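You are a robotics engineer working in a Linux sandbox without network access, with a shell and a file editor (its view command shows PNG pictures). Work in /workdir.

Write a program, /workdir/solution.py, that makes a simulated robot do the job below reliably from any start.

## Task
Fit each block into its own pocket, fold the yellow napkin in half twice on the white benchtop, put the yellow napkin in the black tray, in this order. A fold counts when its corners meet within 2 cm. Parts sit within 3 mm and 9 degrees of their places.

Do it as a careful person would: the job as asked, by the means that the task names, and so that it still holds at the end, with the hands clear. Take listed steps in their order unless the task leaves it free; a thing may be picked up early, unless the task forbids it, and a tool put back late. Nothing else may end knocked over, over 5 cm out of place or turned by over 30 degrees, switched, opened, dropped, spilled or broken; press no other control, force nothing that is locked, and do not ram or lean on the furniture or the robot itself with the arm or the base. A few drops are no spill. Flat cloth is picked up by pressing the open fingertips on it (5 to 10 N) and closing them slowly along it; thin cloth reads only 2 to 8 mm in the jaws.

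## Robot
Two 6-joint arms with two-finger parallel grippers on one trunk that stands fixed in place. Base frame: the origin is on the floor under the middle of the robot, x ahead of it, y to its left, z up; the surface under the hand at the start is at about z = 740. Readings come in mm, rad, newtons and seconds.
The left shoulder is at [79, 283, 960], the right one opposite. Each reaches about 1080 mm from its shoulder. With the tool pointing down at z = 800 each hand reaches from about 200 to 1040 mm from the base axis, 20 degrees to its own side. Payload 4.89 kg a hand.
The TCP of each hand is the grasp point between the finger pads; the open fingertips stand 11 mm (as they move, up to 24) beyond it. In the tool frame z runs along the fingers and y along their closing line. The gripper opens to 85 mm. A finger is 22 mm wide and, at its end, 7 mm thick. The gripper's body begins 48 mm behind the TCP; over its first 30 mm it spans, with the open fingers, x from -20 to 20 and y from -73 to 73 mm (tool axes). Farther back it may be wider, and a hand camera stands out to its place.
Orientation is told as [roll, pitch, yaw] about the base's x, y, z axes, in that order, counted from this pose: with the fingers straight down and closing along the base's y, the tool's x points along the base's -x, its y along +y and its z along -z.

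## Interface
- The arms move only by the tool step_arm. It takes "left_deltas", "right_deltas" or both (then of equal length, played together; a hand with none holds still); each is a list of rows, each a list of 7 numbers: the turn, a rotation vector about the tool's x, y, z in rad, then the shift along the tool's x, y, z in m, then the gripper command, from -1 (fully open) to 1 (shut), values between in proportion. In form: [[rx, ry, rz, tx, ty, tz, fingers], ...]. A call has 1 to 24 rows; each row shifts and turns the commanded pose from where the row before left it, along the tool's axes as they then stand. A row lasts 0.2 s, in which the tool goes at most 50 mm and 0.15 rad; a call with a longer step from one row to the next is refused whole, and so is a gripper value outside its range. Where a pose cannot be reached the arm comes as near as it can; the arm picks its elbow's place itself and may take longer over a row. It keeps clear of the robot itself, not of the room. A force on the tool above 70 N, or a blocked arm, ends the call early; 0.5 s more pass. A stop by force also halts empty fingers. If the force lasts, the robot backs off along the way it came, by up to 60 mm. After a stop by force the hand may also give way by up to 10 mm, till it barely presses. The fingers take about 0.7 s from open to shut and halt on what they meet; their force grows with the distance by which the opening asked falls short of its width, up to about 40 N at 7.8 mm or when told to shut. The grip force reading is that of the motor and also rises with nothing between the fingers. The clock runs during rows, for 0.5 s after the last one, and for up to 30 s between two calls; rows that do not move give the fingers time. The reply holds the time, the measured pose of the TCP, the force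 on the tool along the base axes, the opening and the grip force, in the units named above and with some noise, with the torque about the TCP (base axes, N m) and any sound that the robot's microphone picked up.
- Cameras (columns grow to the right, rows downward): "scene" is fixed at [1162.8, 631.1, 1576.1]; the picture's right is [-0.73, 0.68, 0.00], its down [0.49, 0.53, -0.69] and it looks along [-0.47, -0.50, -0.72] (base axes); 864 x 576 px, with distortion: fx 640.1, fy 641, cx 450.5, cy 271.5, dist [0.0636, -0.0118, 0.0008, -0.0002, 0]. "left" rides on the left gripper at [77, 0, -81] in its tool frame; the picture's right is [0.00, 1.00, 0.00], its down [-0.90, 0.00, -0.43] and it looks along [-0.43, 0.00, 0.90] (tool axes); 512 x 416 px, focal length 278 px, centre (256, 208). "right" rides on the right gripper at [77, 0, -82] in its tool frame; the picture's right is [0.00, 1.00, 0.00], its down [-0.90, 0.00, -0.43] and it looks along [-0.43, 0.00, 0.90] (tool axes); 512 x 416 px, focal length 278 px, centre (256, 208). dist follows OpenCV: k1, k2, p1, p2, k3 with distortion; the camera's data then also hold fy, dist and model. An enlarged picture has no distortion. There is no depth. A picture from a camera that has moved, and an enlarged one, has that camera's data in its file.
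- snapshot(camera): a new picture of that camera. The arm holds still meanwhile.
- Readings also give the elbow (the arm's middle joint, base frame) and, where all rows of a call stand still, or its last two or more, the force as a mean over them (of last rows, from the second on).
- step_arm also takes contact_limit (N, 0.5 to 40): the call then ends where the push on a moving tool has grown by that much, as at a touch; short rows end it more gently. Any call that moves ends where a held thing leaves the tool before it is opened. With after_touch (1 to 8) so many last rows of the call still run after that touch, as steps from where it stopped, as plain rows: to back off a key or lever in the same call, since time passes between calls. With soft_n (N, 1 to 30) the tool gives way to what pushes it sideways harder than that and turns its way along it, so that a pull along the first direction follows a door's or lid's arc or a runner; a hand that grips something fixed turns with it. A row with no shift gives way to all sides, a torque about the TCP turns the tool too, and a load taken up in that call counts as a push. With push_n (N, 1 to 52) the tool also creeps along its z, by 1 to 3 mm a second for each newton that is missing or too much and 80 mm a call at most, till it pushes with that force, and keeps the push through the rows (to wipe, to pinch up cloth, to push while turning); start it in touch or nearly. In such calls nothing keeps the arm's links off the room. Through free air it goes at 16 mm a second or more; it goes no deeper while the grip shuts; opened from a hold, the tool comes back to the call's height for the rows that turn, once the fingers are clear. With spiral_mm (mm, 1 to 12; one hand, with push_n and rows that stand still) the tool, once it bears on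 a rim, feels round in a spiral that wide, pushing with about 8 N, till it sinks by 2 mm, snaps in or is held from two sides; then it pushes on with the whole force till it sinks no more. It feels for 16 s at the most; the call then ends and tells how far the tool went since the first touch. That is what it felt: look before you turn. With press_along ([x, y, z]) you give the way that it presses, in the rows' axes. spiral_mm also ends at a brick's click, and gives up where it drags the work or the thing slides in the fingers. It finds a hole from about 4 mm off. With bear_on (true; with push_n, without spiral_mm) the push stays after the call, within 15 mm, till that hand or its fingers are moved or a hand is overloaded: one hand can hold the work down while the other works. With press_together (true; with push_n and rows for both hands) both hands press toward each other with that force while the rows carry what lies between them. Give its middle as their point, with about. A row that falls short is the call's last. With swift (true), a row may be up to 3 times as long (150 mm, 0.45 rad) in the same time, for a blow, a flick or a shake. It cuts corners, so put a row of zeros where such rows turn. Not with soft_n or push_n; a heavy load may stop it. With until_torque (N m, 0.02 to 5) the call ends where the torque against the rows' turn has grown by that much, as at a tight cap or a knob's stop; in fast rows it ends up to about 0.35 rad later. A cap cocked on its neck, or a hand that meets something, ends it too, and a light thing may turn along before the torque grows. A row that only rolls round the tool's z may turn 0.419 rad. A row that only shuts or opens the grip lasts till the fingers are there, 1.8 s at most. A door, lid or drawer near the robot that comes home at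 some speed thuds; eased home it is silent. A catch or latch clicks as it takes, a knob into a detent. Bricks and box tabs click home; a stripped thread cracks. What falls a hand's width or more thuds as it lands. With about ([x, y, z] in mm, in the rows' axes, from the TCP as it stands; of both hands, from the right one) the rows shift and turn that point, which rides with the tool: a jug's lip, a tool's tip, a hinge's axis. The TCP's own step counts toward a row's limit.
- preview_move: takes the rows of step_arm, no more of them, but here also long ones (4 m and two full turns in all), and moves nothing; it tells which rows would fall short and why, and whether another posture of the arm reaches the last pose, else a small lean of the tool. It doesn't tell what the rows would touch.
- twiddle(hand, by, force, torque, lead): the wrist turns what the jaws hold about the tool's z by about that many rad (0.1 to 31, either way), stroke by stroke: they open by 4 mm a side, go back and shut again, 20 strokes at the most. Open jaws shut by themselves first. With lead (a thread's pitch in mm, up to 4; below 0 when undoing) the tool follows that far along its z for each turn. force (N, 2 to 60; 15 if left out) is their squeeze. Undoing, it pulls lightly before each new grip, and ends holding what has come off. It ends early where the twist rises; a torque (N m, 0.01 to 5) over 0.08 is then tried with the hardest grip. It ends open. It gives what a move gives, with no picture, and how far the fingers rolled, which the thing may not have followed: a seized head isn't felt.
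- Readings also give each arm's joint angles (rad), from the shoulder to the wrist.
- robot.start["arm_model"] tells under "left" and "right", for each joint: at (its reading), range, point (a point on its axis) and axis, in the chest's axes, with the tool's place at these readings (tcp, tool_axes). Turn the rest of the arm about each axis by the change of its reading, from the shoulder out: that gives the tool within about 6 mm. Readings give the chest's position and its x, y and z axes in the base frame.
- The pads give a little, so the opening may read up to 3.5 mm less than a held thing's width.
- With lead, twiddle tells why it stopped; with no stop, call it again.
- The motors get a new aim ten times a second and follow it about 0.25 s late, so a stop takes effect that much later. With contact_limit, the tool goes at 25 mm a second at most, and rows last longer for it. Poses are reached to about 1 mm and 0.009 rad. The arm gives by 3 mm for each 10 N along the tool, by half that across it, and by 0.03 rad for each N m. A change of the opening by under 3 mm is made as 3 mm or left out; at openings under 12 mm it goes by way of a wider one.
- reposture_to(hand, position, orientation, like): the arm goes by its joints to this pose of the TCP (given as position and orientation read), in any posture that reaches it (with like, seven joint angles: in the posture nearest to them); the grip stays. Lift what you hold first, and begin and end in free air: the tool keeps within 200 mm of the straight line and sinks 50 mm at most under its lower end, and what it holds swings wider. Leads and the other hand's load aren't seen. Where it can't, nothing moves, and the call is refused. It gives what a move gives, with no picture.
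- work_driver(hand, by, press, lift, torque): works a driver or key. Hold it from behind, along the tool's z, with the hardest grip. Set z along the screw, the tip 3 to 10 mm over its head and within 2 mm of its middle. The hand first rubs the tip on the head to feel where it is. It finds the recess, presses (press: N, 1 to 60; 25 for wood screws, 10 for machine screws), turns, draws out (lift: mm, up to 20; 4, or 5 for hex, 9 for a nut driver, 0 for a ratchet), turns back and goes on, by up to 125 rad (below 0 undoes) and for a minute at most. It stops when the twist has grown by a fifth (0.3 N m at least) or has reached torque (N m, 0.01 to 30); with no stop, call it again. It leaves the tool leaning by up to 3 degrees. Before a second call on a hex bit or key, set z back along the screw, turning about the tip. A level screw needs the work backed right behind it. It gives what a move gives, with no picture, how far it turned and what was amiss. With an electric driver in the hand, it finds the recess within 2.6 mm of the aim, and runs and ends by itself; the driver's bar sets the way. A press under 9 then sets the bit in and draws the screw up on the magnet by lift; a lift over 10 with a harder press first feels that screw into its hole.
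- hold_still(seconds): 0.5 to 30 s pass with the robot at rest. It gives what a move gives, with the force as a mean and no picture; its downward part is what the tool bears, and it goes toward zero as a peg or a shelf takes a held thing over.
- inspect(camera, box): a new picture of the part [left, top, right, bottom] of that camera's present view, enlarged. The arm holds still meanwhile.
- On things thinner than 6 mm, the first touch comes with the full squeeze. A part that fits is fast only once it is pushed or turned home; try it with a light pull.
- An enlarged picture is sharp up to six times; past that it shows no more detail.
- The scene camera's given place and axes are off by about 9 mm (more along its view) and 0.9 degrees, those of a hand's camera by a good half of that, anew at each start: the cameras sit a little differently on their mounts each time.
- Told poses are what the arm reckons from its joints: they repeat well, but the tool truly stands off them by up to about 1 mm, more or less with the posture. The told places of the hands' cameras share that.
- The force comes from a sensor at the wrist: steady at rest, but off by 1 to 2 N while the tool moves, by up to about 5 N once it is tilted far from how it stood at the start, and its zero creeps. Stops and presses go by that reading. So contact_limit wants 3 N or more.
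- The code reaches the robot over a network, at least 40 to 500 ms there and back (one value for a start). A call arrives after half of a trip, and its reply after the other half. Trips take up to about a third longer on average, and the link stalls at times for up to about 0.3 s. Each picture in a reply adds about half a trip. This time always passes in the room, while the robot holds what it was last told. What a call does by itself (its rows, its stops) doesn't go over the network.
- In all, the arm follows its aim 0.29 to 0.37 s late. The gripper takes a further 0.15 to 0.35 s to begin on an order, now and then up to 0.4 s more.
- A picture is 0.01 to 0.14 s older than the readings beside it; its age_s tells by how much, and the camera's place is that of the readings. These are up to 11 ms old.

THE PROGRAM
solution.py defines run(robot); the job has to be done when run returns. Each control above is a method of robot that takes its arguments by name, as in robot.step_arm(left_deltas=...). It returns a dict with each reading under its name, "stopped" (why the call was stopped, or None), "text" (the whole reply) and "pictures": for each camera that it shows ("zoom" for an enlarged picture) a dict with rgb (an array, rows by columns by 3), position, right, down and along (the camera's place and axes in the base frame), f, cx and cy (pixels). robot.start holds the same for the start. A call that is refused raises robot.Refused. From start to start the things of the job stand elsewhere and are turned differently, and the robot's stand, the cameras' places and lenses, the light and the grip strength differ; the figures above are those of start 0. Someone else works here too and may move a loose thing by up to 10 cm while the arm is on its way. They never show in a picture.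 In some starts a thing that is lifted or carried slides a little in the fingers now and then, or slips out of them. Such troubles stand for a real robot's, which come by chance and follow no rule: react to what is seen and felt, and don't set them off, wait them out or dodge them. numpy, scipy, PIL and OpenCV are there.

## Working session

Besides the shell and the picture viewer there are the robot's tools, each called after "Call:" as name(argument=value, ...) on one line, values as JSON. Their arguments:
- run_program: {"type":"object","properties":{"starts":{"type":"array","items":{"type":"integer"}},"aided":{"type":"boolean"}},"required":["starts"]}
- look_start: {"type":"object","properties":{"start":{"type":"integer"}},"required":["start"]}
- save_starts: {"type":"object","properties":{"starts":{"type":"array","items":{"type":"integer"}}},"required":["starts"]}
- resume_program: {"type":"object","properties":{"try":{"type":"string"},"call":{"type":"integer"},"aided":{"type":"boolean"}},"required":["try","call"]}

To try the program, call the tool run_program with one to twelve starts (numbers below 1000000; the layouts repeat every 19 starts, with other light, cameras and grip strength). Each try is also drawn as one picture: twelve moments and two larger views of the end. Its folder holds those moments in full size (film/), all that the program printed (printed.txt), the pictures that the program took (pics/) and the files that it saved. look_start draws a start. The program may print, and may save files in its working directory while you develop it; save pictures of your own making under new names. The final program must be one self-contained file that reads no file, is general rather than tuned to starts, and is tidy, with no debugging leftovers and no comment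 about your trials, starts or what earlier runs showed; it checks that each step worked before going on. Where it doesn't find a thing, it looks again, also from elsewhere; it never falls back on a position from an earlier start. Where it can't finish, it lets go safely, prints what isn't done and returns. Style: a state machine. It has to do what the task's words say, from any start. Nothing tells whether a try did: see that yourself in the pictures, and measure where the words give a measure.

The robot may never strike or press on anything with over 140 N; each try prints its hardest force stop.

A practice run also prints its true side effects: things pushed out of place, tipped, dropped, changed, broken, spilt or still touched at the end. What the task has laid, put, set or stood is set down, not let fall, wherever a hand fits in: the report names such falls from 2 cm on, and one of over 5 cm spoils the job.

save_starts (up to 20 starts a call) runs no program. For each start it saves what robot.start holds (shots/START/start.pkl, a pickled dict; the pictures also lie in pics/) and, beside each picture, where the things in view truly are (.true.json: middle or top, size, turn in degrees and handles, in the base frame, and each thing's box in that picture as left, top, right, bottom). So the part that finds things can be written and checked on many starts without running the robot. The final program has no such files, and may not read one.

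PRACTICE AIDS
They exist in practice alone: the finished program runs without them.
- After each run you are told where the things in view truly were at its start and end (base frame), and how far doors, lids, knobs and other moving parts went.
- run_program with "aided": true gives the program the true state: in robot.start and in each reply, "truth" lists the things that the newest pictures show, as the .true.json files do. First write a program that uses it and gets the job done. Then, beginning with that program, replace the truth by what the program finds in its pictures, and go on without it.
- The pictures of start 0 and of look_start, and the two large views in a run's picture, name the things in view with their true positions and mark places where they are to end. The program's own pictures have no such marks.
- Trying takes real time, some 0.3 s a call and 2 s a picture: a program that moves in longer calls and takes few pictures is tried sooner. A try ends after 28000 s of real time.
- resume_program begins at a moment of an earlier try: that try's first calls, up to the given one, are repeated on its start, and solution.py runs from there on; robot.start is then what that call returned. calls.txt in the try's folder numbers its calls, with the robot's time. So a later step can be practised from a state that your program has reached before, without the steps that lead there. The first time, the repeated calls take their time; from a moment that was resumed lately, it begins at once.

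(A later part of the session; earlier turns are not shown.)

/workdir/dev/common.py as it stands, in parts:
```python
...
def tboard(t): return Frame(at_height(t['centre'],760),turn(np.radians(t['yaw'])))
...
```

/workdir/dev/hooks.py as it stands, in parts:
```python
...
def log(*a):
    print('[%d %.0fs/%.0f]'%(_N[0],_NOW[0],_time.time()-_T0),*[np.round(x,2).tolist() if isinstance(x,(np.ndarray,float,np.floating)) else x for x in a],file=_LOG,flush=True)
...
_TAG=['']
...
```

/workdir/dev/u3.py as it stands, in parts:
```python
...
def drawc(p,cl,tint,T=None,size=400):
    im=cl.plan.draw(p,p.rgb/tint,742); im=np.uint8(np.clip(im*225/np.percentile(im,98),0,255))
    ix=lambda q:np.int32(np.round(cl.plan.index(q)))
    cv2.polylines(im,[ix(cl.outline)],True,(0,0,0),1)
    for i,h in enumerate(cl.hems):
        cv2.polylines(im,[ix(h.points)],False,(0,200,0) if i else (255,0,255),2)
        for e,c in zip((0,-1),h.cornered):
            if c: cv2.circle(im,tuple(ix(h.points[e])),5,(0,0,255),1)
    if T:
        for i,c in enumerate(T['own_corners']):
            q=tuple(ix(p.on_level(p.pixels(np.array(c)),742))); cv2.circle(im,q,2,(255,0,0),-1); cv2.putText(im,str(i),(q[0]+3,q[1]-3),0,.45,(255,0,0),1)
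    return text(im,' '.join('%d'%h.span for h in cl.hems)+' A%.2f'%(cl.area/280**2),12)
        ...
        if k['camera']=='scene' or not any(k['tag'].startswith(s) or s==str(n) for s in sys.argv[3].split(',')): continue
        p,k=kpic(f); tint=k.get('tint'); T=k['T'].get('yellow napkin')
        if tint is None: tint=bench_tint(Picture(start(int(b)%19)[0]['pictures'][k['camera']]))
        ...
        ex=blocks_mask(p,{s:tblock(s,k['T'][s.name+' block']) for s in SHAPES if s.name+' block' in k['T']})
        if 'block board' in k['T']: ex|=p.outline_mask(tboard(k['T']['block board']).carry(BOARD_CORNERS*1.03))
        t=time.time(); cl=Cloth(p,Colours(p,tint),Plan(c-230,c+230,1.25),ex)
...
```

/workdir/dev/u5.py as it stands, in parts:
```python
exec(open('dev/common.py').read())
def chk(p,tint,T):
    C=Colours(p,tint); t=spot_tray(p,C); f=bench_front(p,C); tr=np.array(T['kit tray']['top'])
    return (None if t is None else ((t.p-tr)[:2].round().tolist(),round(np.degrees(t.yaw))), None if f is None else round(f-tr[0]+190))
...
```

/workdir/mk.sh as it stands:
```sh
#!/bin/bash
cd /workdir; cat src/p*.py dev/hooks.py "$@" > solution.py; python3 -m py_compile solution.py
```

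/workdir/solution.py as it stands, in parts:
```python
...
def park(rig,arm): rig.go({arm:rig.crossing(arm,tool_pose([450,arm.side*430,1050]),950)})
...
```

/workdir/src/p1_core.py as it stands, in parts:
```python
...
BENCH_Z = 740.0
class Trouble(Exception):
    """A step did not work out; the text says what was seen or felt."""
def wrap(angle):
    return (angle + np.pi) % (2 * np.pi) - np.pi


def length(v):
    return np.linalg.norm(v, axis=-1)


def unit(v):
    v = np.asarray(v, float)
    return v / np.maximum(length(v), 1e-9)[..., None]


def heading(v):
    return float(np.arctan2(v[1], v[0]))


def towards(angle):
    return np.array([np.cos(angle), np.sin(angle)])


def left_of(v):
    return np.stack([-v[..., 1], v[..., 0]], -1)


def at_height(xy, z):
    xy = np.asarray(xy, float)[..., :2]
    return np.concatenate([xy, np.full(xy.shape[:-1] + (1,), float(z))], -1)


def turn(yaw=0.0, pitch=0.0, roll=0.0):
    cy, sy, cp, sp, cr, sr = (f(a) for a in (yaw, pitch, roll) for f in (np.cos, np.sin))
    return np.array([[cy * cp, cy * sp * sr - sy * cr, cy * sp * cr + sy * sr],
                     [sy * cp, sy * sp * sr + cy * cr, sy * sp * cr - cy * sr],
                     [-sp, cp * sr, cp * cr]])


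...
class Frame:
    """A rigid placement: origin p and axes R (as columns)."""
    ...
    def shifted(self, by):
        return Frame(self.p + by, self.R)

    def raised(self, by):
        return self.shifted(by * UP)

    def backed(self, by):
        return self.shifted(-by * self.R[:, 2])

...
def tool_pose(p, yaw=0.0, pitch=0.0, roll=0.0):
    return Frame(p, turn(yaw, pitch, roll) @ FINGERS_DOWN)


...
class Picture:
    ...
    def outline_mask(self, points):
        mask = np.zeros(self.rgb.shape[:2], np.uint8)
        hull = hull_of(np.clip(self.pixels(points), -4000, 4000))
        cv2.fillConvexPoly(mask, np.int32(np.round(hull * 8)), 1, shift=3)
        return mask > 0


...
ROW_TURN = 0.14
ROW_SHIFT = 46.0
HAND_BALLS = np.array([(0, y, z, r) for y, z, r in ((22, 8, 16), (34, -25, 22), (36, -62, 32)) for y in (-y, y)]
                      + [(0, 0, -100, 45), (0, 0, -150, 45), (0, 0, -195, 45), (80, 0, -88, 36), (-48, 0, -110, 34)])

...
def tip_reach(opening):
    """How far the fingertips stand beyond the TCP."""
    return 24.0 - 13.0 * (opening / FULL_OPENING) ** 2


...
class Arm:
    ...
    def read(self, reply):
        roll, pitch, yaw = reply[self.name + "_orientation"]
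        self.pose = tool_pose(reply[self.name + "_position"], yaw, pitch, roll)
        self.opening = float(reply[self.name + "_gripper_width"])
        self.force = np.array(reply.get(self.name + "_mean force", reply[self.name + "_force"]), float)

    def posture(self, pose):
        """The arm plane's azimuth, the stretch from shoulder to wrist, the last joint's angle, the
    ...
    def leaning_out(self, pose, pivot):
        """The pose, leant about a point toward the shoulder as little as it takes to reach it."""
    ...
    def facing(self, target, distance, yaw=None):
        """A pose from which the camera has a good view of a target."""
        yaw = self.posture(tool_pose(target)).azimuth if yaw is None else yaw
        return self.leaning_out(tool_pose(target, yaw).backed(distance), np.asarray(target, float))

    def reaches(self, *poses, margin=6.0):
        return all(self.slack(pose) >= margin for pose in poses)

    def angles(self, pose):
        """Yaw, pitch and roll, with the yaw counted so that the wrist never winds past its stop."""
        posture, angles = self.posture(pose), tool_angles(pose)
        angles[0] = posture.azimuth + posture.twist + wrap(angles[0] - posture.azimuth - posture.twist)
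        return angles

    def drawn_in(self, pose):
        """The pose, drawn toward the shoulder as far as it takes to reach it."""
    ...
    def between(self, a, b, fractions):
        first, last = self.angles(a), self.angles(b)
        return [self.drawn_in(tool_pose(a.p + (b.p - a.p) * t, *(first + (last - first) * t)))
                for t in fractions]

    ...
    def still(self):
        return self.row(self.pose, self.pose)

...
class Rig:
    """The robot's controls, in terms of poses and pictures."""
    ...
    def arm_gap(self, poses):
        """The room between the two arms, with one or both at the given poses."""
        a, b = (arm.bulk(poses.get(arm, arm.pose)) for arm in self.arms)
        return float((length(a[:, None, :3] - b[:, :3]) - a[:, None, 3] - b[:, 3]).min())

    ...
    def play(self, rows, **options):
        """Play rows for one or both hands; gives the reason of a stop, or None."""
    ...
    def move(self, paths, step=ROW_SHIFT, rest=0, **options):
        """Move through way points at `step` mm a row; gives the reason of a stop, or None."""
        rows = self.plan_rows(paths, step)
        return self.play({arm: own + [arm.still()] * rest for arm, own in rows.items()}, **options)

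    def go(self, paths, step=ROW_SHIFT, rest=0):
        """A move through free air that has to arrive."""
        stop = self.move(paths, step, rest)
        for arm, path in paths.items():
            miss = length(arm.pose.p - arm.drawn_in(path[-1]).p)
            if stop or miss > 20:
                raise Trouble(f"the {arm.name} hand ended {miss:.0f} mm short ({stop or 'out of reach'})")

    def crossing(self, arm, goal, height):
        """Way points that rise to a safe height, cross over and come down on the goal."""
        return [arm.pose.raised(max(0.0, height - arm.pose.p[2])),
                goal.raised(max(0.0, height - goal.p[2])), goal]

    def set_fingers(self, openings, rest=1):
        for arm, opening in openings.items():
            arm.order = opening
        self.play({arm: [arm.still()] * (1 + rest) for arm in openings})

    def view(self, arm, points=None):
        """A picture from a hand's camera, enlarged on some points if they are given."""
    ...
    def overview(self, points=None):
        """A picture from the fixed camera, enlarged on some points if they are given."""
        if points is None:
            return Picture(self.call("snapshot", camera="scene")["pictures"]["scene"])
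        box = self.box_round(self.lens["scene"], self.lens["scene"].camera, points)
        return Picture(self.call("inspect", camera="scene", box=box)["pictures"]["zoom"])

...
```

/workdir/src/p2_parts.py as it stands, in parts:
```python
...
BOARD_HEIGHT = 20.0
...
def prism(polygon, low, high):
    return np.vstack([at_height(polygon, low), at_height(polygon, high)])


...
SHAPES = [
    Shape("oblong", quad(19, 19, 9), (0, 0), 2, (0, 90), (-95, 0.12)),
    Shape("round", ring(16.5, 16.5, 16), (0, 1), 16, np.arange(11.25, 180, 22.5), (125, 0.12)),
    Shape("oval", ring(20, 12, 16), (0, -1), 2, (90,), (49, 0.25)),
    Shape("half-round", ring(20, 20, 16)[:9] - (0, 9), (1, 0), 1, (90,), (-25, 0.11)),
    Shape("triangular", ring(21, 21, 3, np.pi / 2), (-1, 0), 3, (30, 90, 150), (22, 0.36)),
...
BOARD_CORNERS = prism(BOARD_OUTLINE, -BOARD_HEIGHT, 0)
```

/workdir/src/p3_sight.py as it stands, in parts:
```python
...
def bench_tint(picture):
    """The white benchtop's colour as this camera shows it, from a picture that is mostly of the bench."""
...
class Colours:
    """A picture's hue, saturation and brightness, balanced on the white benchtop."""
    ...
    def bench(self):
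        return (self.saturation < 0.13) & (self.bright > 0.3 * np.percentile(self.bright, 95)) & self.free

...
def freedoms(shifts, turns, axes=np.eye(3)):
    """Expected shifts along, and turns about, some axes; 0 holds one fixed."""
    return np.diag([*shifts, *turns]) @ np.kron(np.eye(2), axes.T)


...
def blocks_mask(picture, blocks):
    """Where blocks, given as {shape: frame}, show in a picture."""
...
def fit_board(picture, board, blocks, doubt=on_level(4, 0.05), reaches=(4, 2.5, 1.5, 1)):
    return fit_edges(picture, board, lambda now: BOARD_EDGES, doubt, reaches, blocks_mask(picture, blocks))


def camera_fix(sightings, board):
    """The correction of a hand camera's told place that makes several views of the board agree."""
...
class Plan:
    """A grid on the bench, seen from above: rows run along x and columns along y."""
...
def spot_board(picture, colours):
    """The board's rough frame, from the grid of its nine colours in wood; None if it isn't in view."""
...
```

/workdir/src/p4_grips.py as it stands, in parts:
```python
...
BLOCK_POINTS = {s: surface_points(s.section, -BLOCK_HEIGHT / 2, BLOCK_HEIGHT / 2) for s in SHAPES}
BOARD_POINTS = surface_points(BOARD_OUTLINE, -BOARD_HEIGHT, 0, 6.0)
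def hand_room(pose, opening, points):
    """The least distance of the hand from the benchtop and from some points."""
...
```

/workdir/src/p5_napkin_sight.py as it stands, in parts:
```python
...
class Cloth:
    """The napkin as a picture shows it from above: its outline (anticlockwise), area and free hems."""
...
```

```bash
cd /workdir; cat > src/p6_survey.py <<'E'
# ---------------------------------------------------------------- what is known of the bench

class Scene:
    """Where things stand, and the looking that finds it out."""

    def __init__(self, rig):
        self.rig = rig
        self.tints = {name: bench_tint(picture) for name, picture in rig.lens.items()}
        self.board = self.tray = self.front = None
        self.blocks = {}

    def look(self, arm, points=None):
        picture = self.rig.view(arm, points)
        return picture, Colours(picture, self.tints[arm.name])

    def look_from(self, arm, pose, points=None):
        self.rig.travel(arm, arm.drawn_in(pose))
        return self.look(arm, points)

    def search(self, arm, spot, hint):
        """Look for a thing near a hint, then all over this arm's side; gives what `spot` makes of it."""
        places = [(x, arm.side * y) for y in (350, 100, 550) for x in (620, 850, 420)]
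        if hint is not None:
            places = [hint[:2], hint[:2] - (60, 0)] + places
        for place in places:
            found = spot(*self.look_from(arm, arm.facing(at_height(place, BENCH_Z), 380, 0.0)))
            if found is not None:
                return found
        return None

    def hint(self, spot):
        picture = self.rig.overview()
        return spot(picture, Colours(picture, self.tints["scene"]))

    def find_board(self):
        def spot(picture, colours):
            rough = spot_board(picture, colours)
            if rough is None:
                return None
            fit = fit_board(picture, rough, {}, freedoms((5, 5, 5), (0.01, 0.01, 0.06)), (6, 4, 2.5, 1.5, 1))
            return fit.frame if fit.support > 0.4 else None

        hint = self.hint(spot_board)
        found = self.search(self.rig.left, spot, hint and hint.p)
        if found is None:
            raise Trouble("the board is nowhere to be seen")
        self.board = Frame(at_height(found.p, BENCH_Z + BOARD_HEIGHT), turn(found.yaw))

    def calibrate(self):
        """Find how the left hand's camera truly sits, from several views of the board."""
        arm, middle = self.rig.left, self.board.p
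        azimuth = arm.posture(tool_pose(middle)).azimuth
        poses = [arm.facing(middle + (-170, y, 0), 330, 0.0) for y in (140, -110)]
        poses += [arm.facing(middle, distance, azimuth + swing)
                  for swing, distance in ((0, 260), (1.5, 170), (0, 170), (-1.5, 170))]
        sightings = []
        for pose in poses:
            picture, _ = self.look_from(arm, pose, self.board.carry(BOARD_CORNERS * 1.25))
            fit = fit_board(picture, self.board, {}, freedoms((8, 8, 8), (0.015, 0.015, 0.04)), (14, 9, 6, 4, 2.5, 1.5, 1))
            if fit.support > 0.45:
                sightings.append((picture, fit.matches))
        if len(sightings) < 5:
            raise Trouble("the board was not made out in enough views")
        fix, board, residue = camera_fix(sightings, self.board)
        if residue > 0.35:
            raise Trouble("the views of the board disagree")
        arm.fix, self.board = fix, board

    def find_tray(self):
        hint = self.tray or self.hint(spot_tray)
        self.tray = self.search(self.rig.right, spot_tray, hint and hint.p)
        if self.tray is None:
            raise Trouble("the tray is nowhere to be seen")

    def find_front(self):
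        hint = self.hint(bench_front)
        self.front = self.search(self.rig.left, bench_front, hint and np.array([max(hint + 40, 380), 100]))
        if self.front is None:
            raise Trouble("the bench's front edge is nowhere to be seen")

    def obstacles(self, but=None):
        """Points on everything that stands on the bench."""
        points = [self.board.carry(BOARD_POINTS)] + [f.carry(BLOCK_POINTS[s]) for s, f in self.blocks.items() if s is not but]
        return np.vstack(points + ([self.tray.carry(TRAY_POINTS)] if self.tray else []))

    def look_at_napkin(self, hint):
        """The napkin in a view that shows all of it."""
        arm = self.rig.left
        for distance, yaw in ((400, -np.pi / 2), (460, -np.pi / 2), (460, 0.0), (520, -0.8)):
            self.rig.travel(arm, arm.facing(at_height(hint, BENCH_Z), distance, yaw))
            for reach in (None, 1):
                points = None if reach is None else prism(cloth.middle + 1.1 * (cloth.outline - cloth.middle) + 0, 735, 790)
                picture, colours = self.look(arm, points)
                excluded = picture.outline_mask(self.board.carry(BOARD_CORNERS * 1.02)) | blocks_mask(picture, self.blocks)
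                half = 420 if reach is None else 250
                cloth = Cloth(picture, colours, Plan(hint - half, hint + half, 2.0 if reach is None else 1.25), excluded)
                hint = (cloth.outline.min(0) + cloth.outline.max(0)) / 2
                if cloth.hidden_share > 0:
                    break
            else:
                return cloth
        raise Trouble("part of the napkin stays hidden")


E
cat > src/p7_napkin.py <<'E'
# ---------------------------------------------------------------- handling the napkin

PINCH_OPENING = 38.0
PINCH_INSET = 18.0
PINCH_FORCE = 7.0
FINGER_HALF = 11.0

Spot = namedtuple("Spot", "index place cornered worth")
Hold = namedtuple("Hold", "yaw pitch")


def tips_at(place, height, yaw, pitch, opening=0.0):
    """The pose with the fingertips' lower edge at a height over a place on the bench."""
    tip = at_height(place, BENCH_Z + height + FINGER_HALF * abs(np.sin(pitch)))
    return tool_pose(tip, yaw, pitch).backed(tip_reach(opening))


def tip_of(arm):
    return arm.pose.backed(-tip_reach(arm.opening)).p


def pinch_spots(cloth):
    """Places just inside the outline that are worth a pinch: the ends of hems and other points that stick out."""
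    outline, count = cloth.outline, len(cloth.outline)
    depth = cloth.plan.room(cloth.mask)
    inner = cloth.plan.places[depth >= PINCH_INSET]
    marks = [(int(length(outline - hem.points[end]).argmin()), cornered, 1.0)
             for hem in cloth.hems for end, cornered in zip((0, -1), hem.cornered)]
    bend = (left_of(unit(outline - np.roll(outline, 10, 0))) * unit(np.roll(outline, -10, 0) - outline)).sum(1)
    peaks = np.flatnonzero((bend > 0.5) & (bend == ndimage.maximum_filter1d(bend, 15, mode="wrap")))
    marks += [(int(k), False, 0.5) for k in peaks]
    spots = []
    for index, cornered, worth in sorted(marks, key=lambda mark: (-mark[1], -mark[2])):
        if all(min((index - s.index) % count, (s.index - index) % count) > 8 for s in spots):
            spots.append(Spot(index, inner[length(inner - outline[index]).argmin()], cornered, worth))
    return spots


def spreading_pairs(cloth, random, doubt):
    """Pairs of places to take the napkin by, the most promising first: far apart along one hem."""
    count = len(cloth.outline)
    on_hem = np.zeros(count, bool)
    for hem in cloth.hems:
        on_hem[length(cloth.outline[:, None] - hem.points).argmin(0)] = True
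    spots, pairs = pinch_spots(cloth), []
    for a in spots:
        for b in spots:
            arc = np.arange(a.index, a.index + (b.index - a.index) % count) % count
            chord = length(cloth.outline[a.index] - cloth.outline[b.index])
            if length(a.place - b.place) > 95 and len(arc) * OUTLINE_STEP < 1.35 * NAPKIN_SIDE:
                straight = chord / (len(arc) * OUTLINE_STEP)
                merit = min(chord, NAPKIN_SIDE) * (0.3 + 0.7 * on_hem[arc].mean()) * straight ** 1.5
                merit += 25 * (a.worth + b.worth) + 35 * (a.cornered + b.cornered) - 3 * max(0, chord - NAPKIN_SIDE - 15)
                pairs.append((merit + doubt * random.standard_normal(), a.place, b.place))
    return [pair[1:] for pair in sorted(pairs, key=lambda pair: -pair[0])]


class NapkinHands:
    """Both hands at work on the napkin. The line of a hold runs from the left hand to the right one."""

    def __init__(self, rig, scene):
        self.rig, self.scene = rig, scene
        self.holds = {}

    def lane(self):
        """The middle of the clearest square of bench within easy reach, for the napkin to lie on."""
        places = Plan((self.scene.front + 20 + NAPKIN_SIDE / 2, -400), (self.scene.front + 360, 300), 5.0).places
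        beyond = np.abs(places[:, :, None] - self.scene.obstacles()[::3, :2]) - NAPKIN_SIDE / 2
        room = beyond.max(3).min(2)
        merit = np.minimum(room, 35) - 0.15 * np.abs(places[..., 0] - 600) - 0.04 * np.abs(places[..., 1])
        return places.reshape(-1, 2)[merit.argmax()]

    def poses(self, middle, line, span, height, holds=None):
        poses = {}
        for arm, hold in (holds or self.holds).items():
            place = np.asarray(middle) - arm.side * towards(line) * span / 2
            pose = tips_at(place, height, line + hold.yaw, hold.pitch)
            poses[arm] = arm.leaning_out(pose, pose.backed(-tip_reach(0)).p)
        return poses

    def plan_pinch(self, places, ends, swings=(0, 0.4, -0.4, 0.8, -0.8)):
        """The easiest holds at a place for each hand, or None. Each of `ends` is a middle, line, span and
        height to which the hands have to come with them."""
        left, right = self.rig.arms
        line = heading(places[right] - places[left])
        obstacles = self.scene.obstacles()
        options = {}
        for arm, place in places.items():
            options[arm] = []
            for swing in swings:
                for flip in (0, np.pi):
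                    for pitch in (0, -0.2, 0.2, -0.38, 0.38, -0.52, 0.55):
                        hold = Hold((arm is right) * np.pi + flip + swing, pitch)
                        pose = tips_at(place, 0, line + hold.yaw, pitch, PINCH_OPENING)
                        if not arm.reaches(pose, pose.raised(70)) or hand_room(pose.raised(5), PINCH_OPENING, obstacles) < 2:
                            continue
                        later = [self.poses(*end, {arm: hold})[arm] for end in ends]
                        wound = [arm.angles(p)[0] - arm.angles(pose)[0] - wrap(end[1] - line) for p, end in zip(later, ends)]
                        if arm.reaches(*later) and np.abs(wound).max() < 1.5:
                            options[arm].append((abs(pitch) + 0.6 * abs(swing) + 0.1 * flip, hold, [pose] + later))
        pairs = sorted(((a[0] + b[0] + 0.1 * (a[1].pitch != b[1].pitch), a, b) for a in options[left] for b in options[right]),
                       key=lambda pair: pair[0])
        for cost, a, b in pairs[:400]:
            if all(self.rig.arm_gap({left: p, right: q}) > 12 for p, q in zip(a[2], b[2])):
                return cost, {left: a[1], right: b[1]}
        return None

    def pinch(self, places, holds):
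        """Press the open fingertips on the cloth and close them slowly along it."""
        rig = self.rig
        line = heading(places[rig.right] - places[rig.left])
        poses = {arm: tips_at(places[arm], 0, line + hold.yaw, hold.pitch, PINCH_OPENING) for arm, hold in holds.items()}
        for arm in holds:
            arm.order = PINCH_OPENING
        rig.travel_both({arm: pose.raised(70) for arm, pose in poses.items()})
        rig.go({arm: [pose.raised(14)] for arm, pose in poses.items()}, step=20, rest=1)
        self.holds = holds
        for pitch in {hold.pitch for hold in holds.values()}:
            arms = [arm for arm in holds if holds[arm].pitch == pitch]
            if not rig.move({arm: [poses[arm].raised(-8)] for arm in arms}, step=4, contact_limit=4):
                raise Trouble("the fingertips met nothing")
            rows = {arm: [] for arm in arms}
            for opening in (PINCH_OPENING, PINCH_OPENING, 31, 25, 19, 13, 0):
                for arm in arms:
                    arm.order = opening
                    rows[arm].append(arm.still())
            rig.play(rows, push_n=PINCH_FORCE, press_along=[float(v) for v in -poses[arms[0]].R[2]])
        rig.go({arm: [arm.pose.raised(20)] for arm in holds}, step=10)
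        self.check_held()

    def check_held(self):
        for arm in self.holds:
            if arm.opening < 0.5:
                raise Trouble(f"the {arm.name} hand holds no cloth")

    def held_line(self):
        a, b = (tip_of(arm)[:2] for arm in self.rig.arms)
        return (a + b) / 2, heading(b - a), float(length(b - a))

    def carry(self, stations, step=25, **options):
        """Take the held cloth through stations of a middle, line, span and height."""
        poses = [self.poses(*station) for station in stations]
        paths = {arm: [pose[arm] for pose in poses] for arm in self.holds}
        if options:
            return self.rig.move(paths, step, **options)
        self.rig.go(paths, step)
        self.check_held()
        return None

    def let_go(self):
        arms, self.holds = list(self.holds), {}
        self.rig.set_fingers({arm: PINCH_OPENING for arm in arms})
        self.rig.go({arm: [arm.pose.raised(40), arm.pose.raised(110)] for arm in arms}, step=(14, 40))

    def spread(self, pairs):
        """Take the napkin by two places, draw it taut between them, and lay it down by trailing it."""
        left, right = self.rig.arms
        lane, across = self.lane(), -np.pi / 2
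        start, end = lane + (270, 0), lane - (NAPKIN_SIDE / 2 - PINCH_INSET, 0)
        for a, b in pairs:
            span = length(a - b)
            ends = [(start, across, span, 330), (end, across, span, 5)]
            plans = [(plan, places) for places in ({left: a, right: b}, {left: b, right: a})
                     if abs(wrap(heading(places[right] - places[left]) - across)) < 2.0
                     and (plan := self.plan_pinch(places, ends))]
            if plans:
                break
        else:
            raise Trouble("no part of the napkin can be pinched")
        (_, holds), places = min(plans, key=lambda entry: entry[0][0])
        self.pinch(places, holds)
        middle, line, span = self.held_line()
        stations = [(middle, line, span - 10, 200)]
        stations += [(middle + (start - middle) * t, line + wrap(across - line) * t, span - 10, 200 + 160 * min(1, 2 * t))
                     for t in (0.25, 0.5, 0.75, 1)]
        self.carry(stations, step=30)
        self.carry([(start, across, 380, 360)], step=5, contact_limit=3.5)
        self.check_held()
        span = self.held_line()[2] - 10
        drop = float(np.hypot(NAPKIN_SIDE - PINCH_INSET, 0.5 * max(0, NAPKIN_SIDE - 2 * PINCH_INSET - span)))
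        self.carry([(start, across, span, drop + 10), (start - (110, 0), across, span, drop - 50),
                    (end + (40, 0), across, span, 35), (end, across, span, 5)], step=(20, 22, 22, 12))
        self.let_go()
        return span


E
python3 - <<'E'
s=open('/workdir/src/p1_core.py').read()
s=s.replace('''    def set_fingers(self''','''    def park(self, arm):
        self.travel(arm, tool_pose((380, arm.side * 540, 1050)))

    def clear_way(self, paths):
        """Whether the arms keep apart along these way points."""
        here = {arm: arm.pose for arm in paths}
        for goals in zip(*paths.values()):
            legs = {arm: arm.between(here[arm], goal, (0.25, 0.5, 0.75, 1)) for arm, goal in zip(paths, goals)}
            if any(self.arm_gap(dict(zip(legs, poses))) < 5 for poses in zip(*legs.values())):
                return False
            here = dict(zip(paths, goals))
        return True

    def travel(self, arm, goal, height=TRAVEL_Z):
        """Take one hand to a pose over everything on the bench; the other one makes way if it has to."""
        path = self.crossing(arm, goal, height)
        if not self.clear_way({arm: path}):
            other = self.other(arm)
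            aside = other.pose.shifted((0, other.side * 150, 0))
            self.go({other: self.crossing(other, aside, height)[:2] + [tool_pose((380, other.side * 540, 1050))]})
        self.go({arm: path}, rest=1)

    def travel_both(self, goals, height=TRAVEL_Z):
        paths = {arm: self.crossing(arm, goal, height) for arm, goal in goals.items()}
        if not self.clear_way(paths):
            paths = {arm: self.crossing(arm, goal.shifted((0, arm.side * 120, 0)), height)[:2] + paths[arm][1:]
                     for arm, goal in goals.items()}
        self.go(paths)

    def set_fingers(self''')
s=s.replace("ROW_SHIFT = 46.0\n","ROW_SHIFT = 46.0\nTRAVEL_Z = BENCH_Z + 125\n")
open('/workdir/src/p1_core.py','w').write(s)
E
cat > dev/nh.py <<'E'
# ---- napkin experiment helpers
def nap(): return _TRUTH['yellow napkin']
def own(): return np.array(nap()['own_corners'])
def lognap(tag):
    n=nap(); O=own(); log('NAP',tag,np.int32(O).tolist(),'open',n['lies_open'],'top',n['top_z'],'sides',length(O-np.roll(O,1,0)).round().tolist(),{k:v for k,v in n.items() if k not in('name','centre','corners','top_z','own_corners','lies_open','box')})
def shot(rig,tag,pts=None):
    _TAG[0]=tag; rig.overview(pts); lognap(tag)
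def prelude(robot):
    rig=Rig(robot); L,R=rig.arms; S=Scene(rig); _TAG[0]='pre'
    rig.park(R); S.find_board(); S.calibrate(); S.find_front(); rig.park(L); S.find_tray(); rig.park(R)
    tb=_TRUTH['block board']; tr=np.array(_TRUTH['kit tray']['top'])
    log('PRE board',S.board.p[:2]-tb['centre'][:2],'tray',(S.tray.p-tr)[:2],S.tray.yaw,'front',S.front-tr[0]+190,'fix',L.fix.p)
    for s in SHAPES:
        t=_TRUTH.get(s.name+' block')
        if t: S.blocks[s]=Frame(t['centre'],turn(np.radians(t['yaw'])))
    return rig,S,NapkinHands(rig,S)
E
cat > dev/n2.py <<'E'
def run(robot):
    rig,S,H=prelude(robot); L,R=rig.arms; rng=np.random.default_rng(0)
    hint=np.array(nap()['centre'][:2]); log('lane',H.lane())
    for k in range(5):
        _TAG[0]='look'; L.order=85
        cloth=S.look_at_napkin(hint); lognap('look%d'%k); hint=cloth.middle
        log('CLOTH area',cloth.area/280**2,'hems',[(h.span,h.cornered) for h in cloth.hems])
        if cloth.area>0.96*280**2 or k==4: break
        pairs=spreading_pairs(cloth,rng,5); log('PAIR',*pairs[0])
        try:
            log('SPAN',H.spread(pairs)); hint=H.lane()
        except Trouble as e:
            log('TROUBLE',e)
            if H.holds:
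                rig.move({a:[a.pose.shifted([0,0,800-a.pose.p[2]])] for a in H.holds},step=25); H.let_go()
        rig.park(R)
E
./mk.sh dev/nh.py dev/n2.py; cat > dev/u6.py <<'E'
exec(open('dev/common.py').read())
class Fake:
    class Refused(Exception): pass
for i in (0,4,5,7,15,13):
    s,T=start(i); r=Fake(); r.start=s; rig=Rig(r); S=Scene(rig); S.board=tboard(T['block board']); tr=np.array(T['kit tray']['top']); S.tray=Frame(at_height(tr,740)); S.front=tr[0]-195
    H=NapkinHands(rig,S); t=time.time(); lane=H.lane(); t1=time.time(); L,R=rig.arms
    O=np.array(T['yellow napkin']['own_corners'])[:,:2]; a,b=O[3],O[2]
    for b in (O[2],a+unit(O[2]-a)*100,a+[-110,-5]):
        span=length(a-b); t2=time.time()
        print(i,lane,round(t1-t,2),H.plan_pinch({L:a,R:b},[(lane+(270,0),-np.pi/2,span,330),(lane-(120,0),-np.pi/2,span,5)]).__repr__().replace('np.float64','')[:330].replace('<__main__.Arm object at ',''),round(time.time()-t2,2))
E
python3 dev/u6.py
```

```text
0 [735. -55.] 0.2 (0.30000000000000004, {0x7f44cab33cb0>: Hold(yaw=0.0, pitch=-0.2), 0x7f44c9b68410>: Hold(yaw=3.141592653589793, pitch=0)}) 0.07
0 [735. -55.] 0.2 (0.68, {0x7f44cab33cb0>: Hold(yaw=0.0, pitch=-0.2), 0x7f44c9b68410>: Hold(yaw=3.141592653589793, pitch=-0.38)}) 0.08
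0 [735. -55.] 0.2 None 0.17
4 [600.   0.] 0.13 (0.0, {0x7f44c9b687d0>: Hold(yaw=0.0, pitch=0), 0x7f44c9e78e90>: Hold(yaw=3.141592653589793, pitch=0)}) 0.07
4 [600.   0.] 0.13 (0.68, {0x7f44c9b687d0>: Hold(yaw=0.0, pitch=-0.2), 0x7f44c9e78e90>: Hold(yaw=3.141592653589793, pitch=-0.38)}) 0.11
4 [600.   0.] 0.13 (0.62, {0x7f44c9b687d0>: Hold(yaw=0.0, pitch=0), 0x7f44c9e78e90>: Hold(yaw=3.141592653589793, pitch=-0.52)}) 0.09
5 [580. -90.] 0.14 (0.0, {0x7f44c9e795b0>: Hold(yaw=0.0, pitch=0), 0x7f44ca932d50>: Hold(yaw=3.141592653589793, pitch=0)}) 0.08
5 [580. -90.] 0.14 (0.68, {0x7f44c9e795b0>: Hold(yaw=0.0, pitch=-0.2), 0x7f44ca932d50>: Hold(yaw=3.141592653589793, pitch=-0.38)}) 0.1
5 [580. -90.] 0.14 (0.62, {0x7f44c9e795b0>: Hold(yaw=0.0, pitch=0), 0x7f44ca932d50>: Hold(yaw=3.141592653589793, pitch=-0.52)}) 0.09
7 [ 635. -110.] 0.13 (0.0, {0x7f44ca93e030>: Hold(yaw=0.0, pitch=0), 0x7f44ca93df20>: Hold(yaw=3.141592653589793, pitch=0)}) 0.1
7 [ 635. -110.] 0.13 (0.68, {0x7f44ca93e030>: Hold(yaw=0.0, pitch=-0.2), 0x7f44ca93df20>: Hold(yaw=3.141592653589793, pitch=-0.38)}) 0.12
7 [ 635. -110.] 0.13 (0.62, {0x7f44ca93e030>: Hold(yaw=0.0, pitch=0), 0x7f44ca93df20>: Hold(yaw=3.141592653589793, pitch=-0.52)}) 0.12
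15 [ 735. -175.] 0.14 (1.4441592653589794, {0x7f44e42fb150>: Hold(yaw=3.941592653589793, pitch=0.55), 0x7f44ca94bc50>: Hold(yaw=3.141592653589793, pitch=0)}) 0.06
15 [ 735. -175.] 0.14 (1.8241592653589795, {0x7f44e42fb150>: Hold(yaw=3.941592653589793, pitch=0.55), 0x7f44ca94bc50>: Hold(yaw=3.141592653589793, pitch=-0.38)}) 0.05
15 [ 735. -175.] 0.14 None 0.06
13 [545. -40.] 0.17 (0.0, {0x7f44c9e56d50>: Hold(yaw=0.0, pitch=0), 0x7f44c9e57200>: Hold(yaw=3.141592653589793, pitch=0)}) 0.09
13 [545. -40.] 0.17 (0.68, {0x7f44c9e56d50>: Hold(yaw=0.0, pitch=-0.2), 0x7f44c9e57200>: Hold(yaw=3.141592653589793, pitch=-0.38)}) 0.11
13 [545. -40.] 0.17 (0.62, {0x7f44c9e56d50>: Hold(yaw=0.0, pitch=0), 0x7f44c9e57200>: Hold(yaw=3.141592653589793, pitch=-0.52)}) 0.1
```

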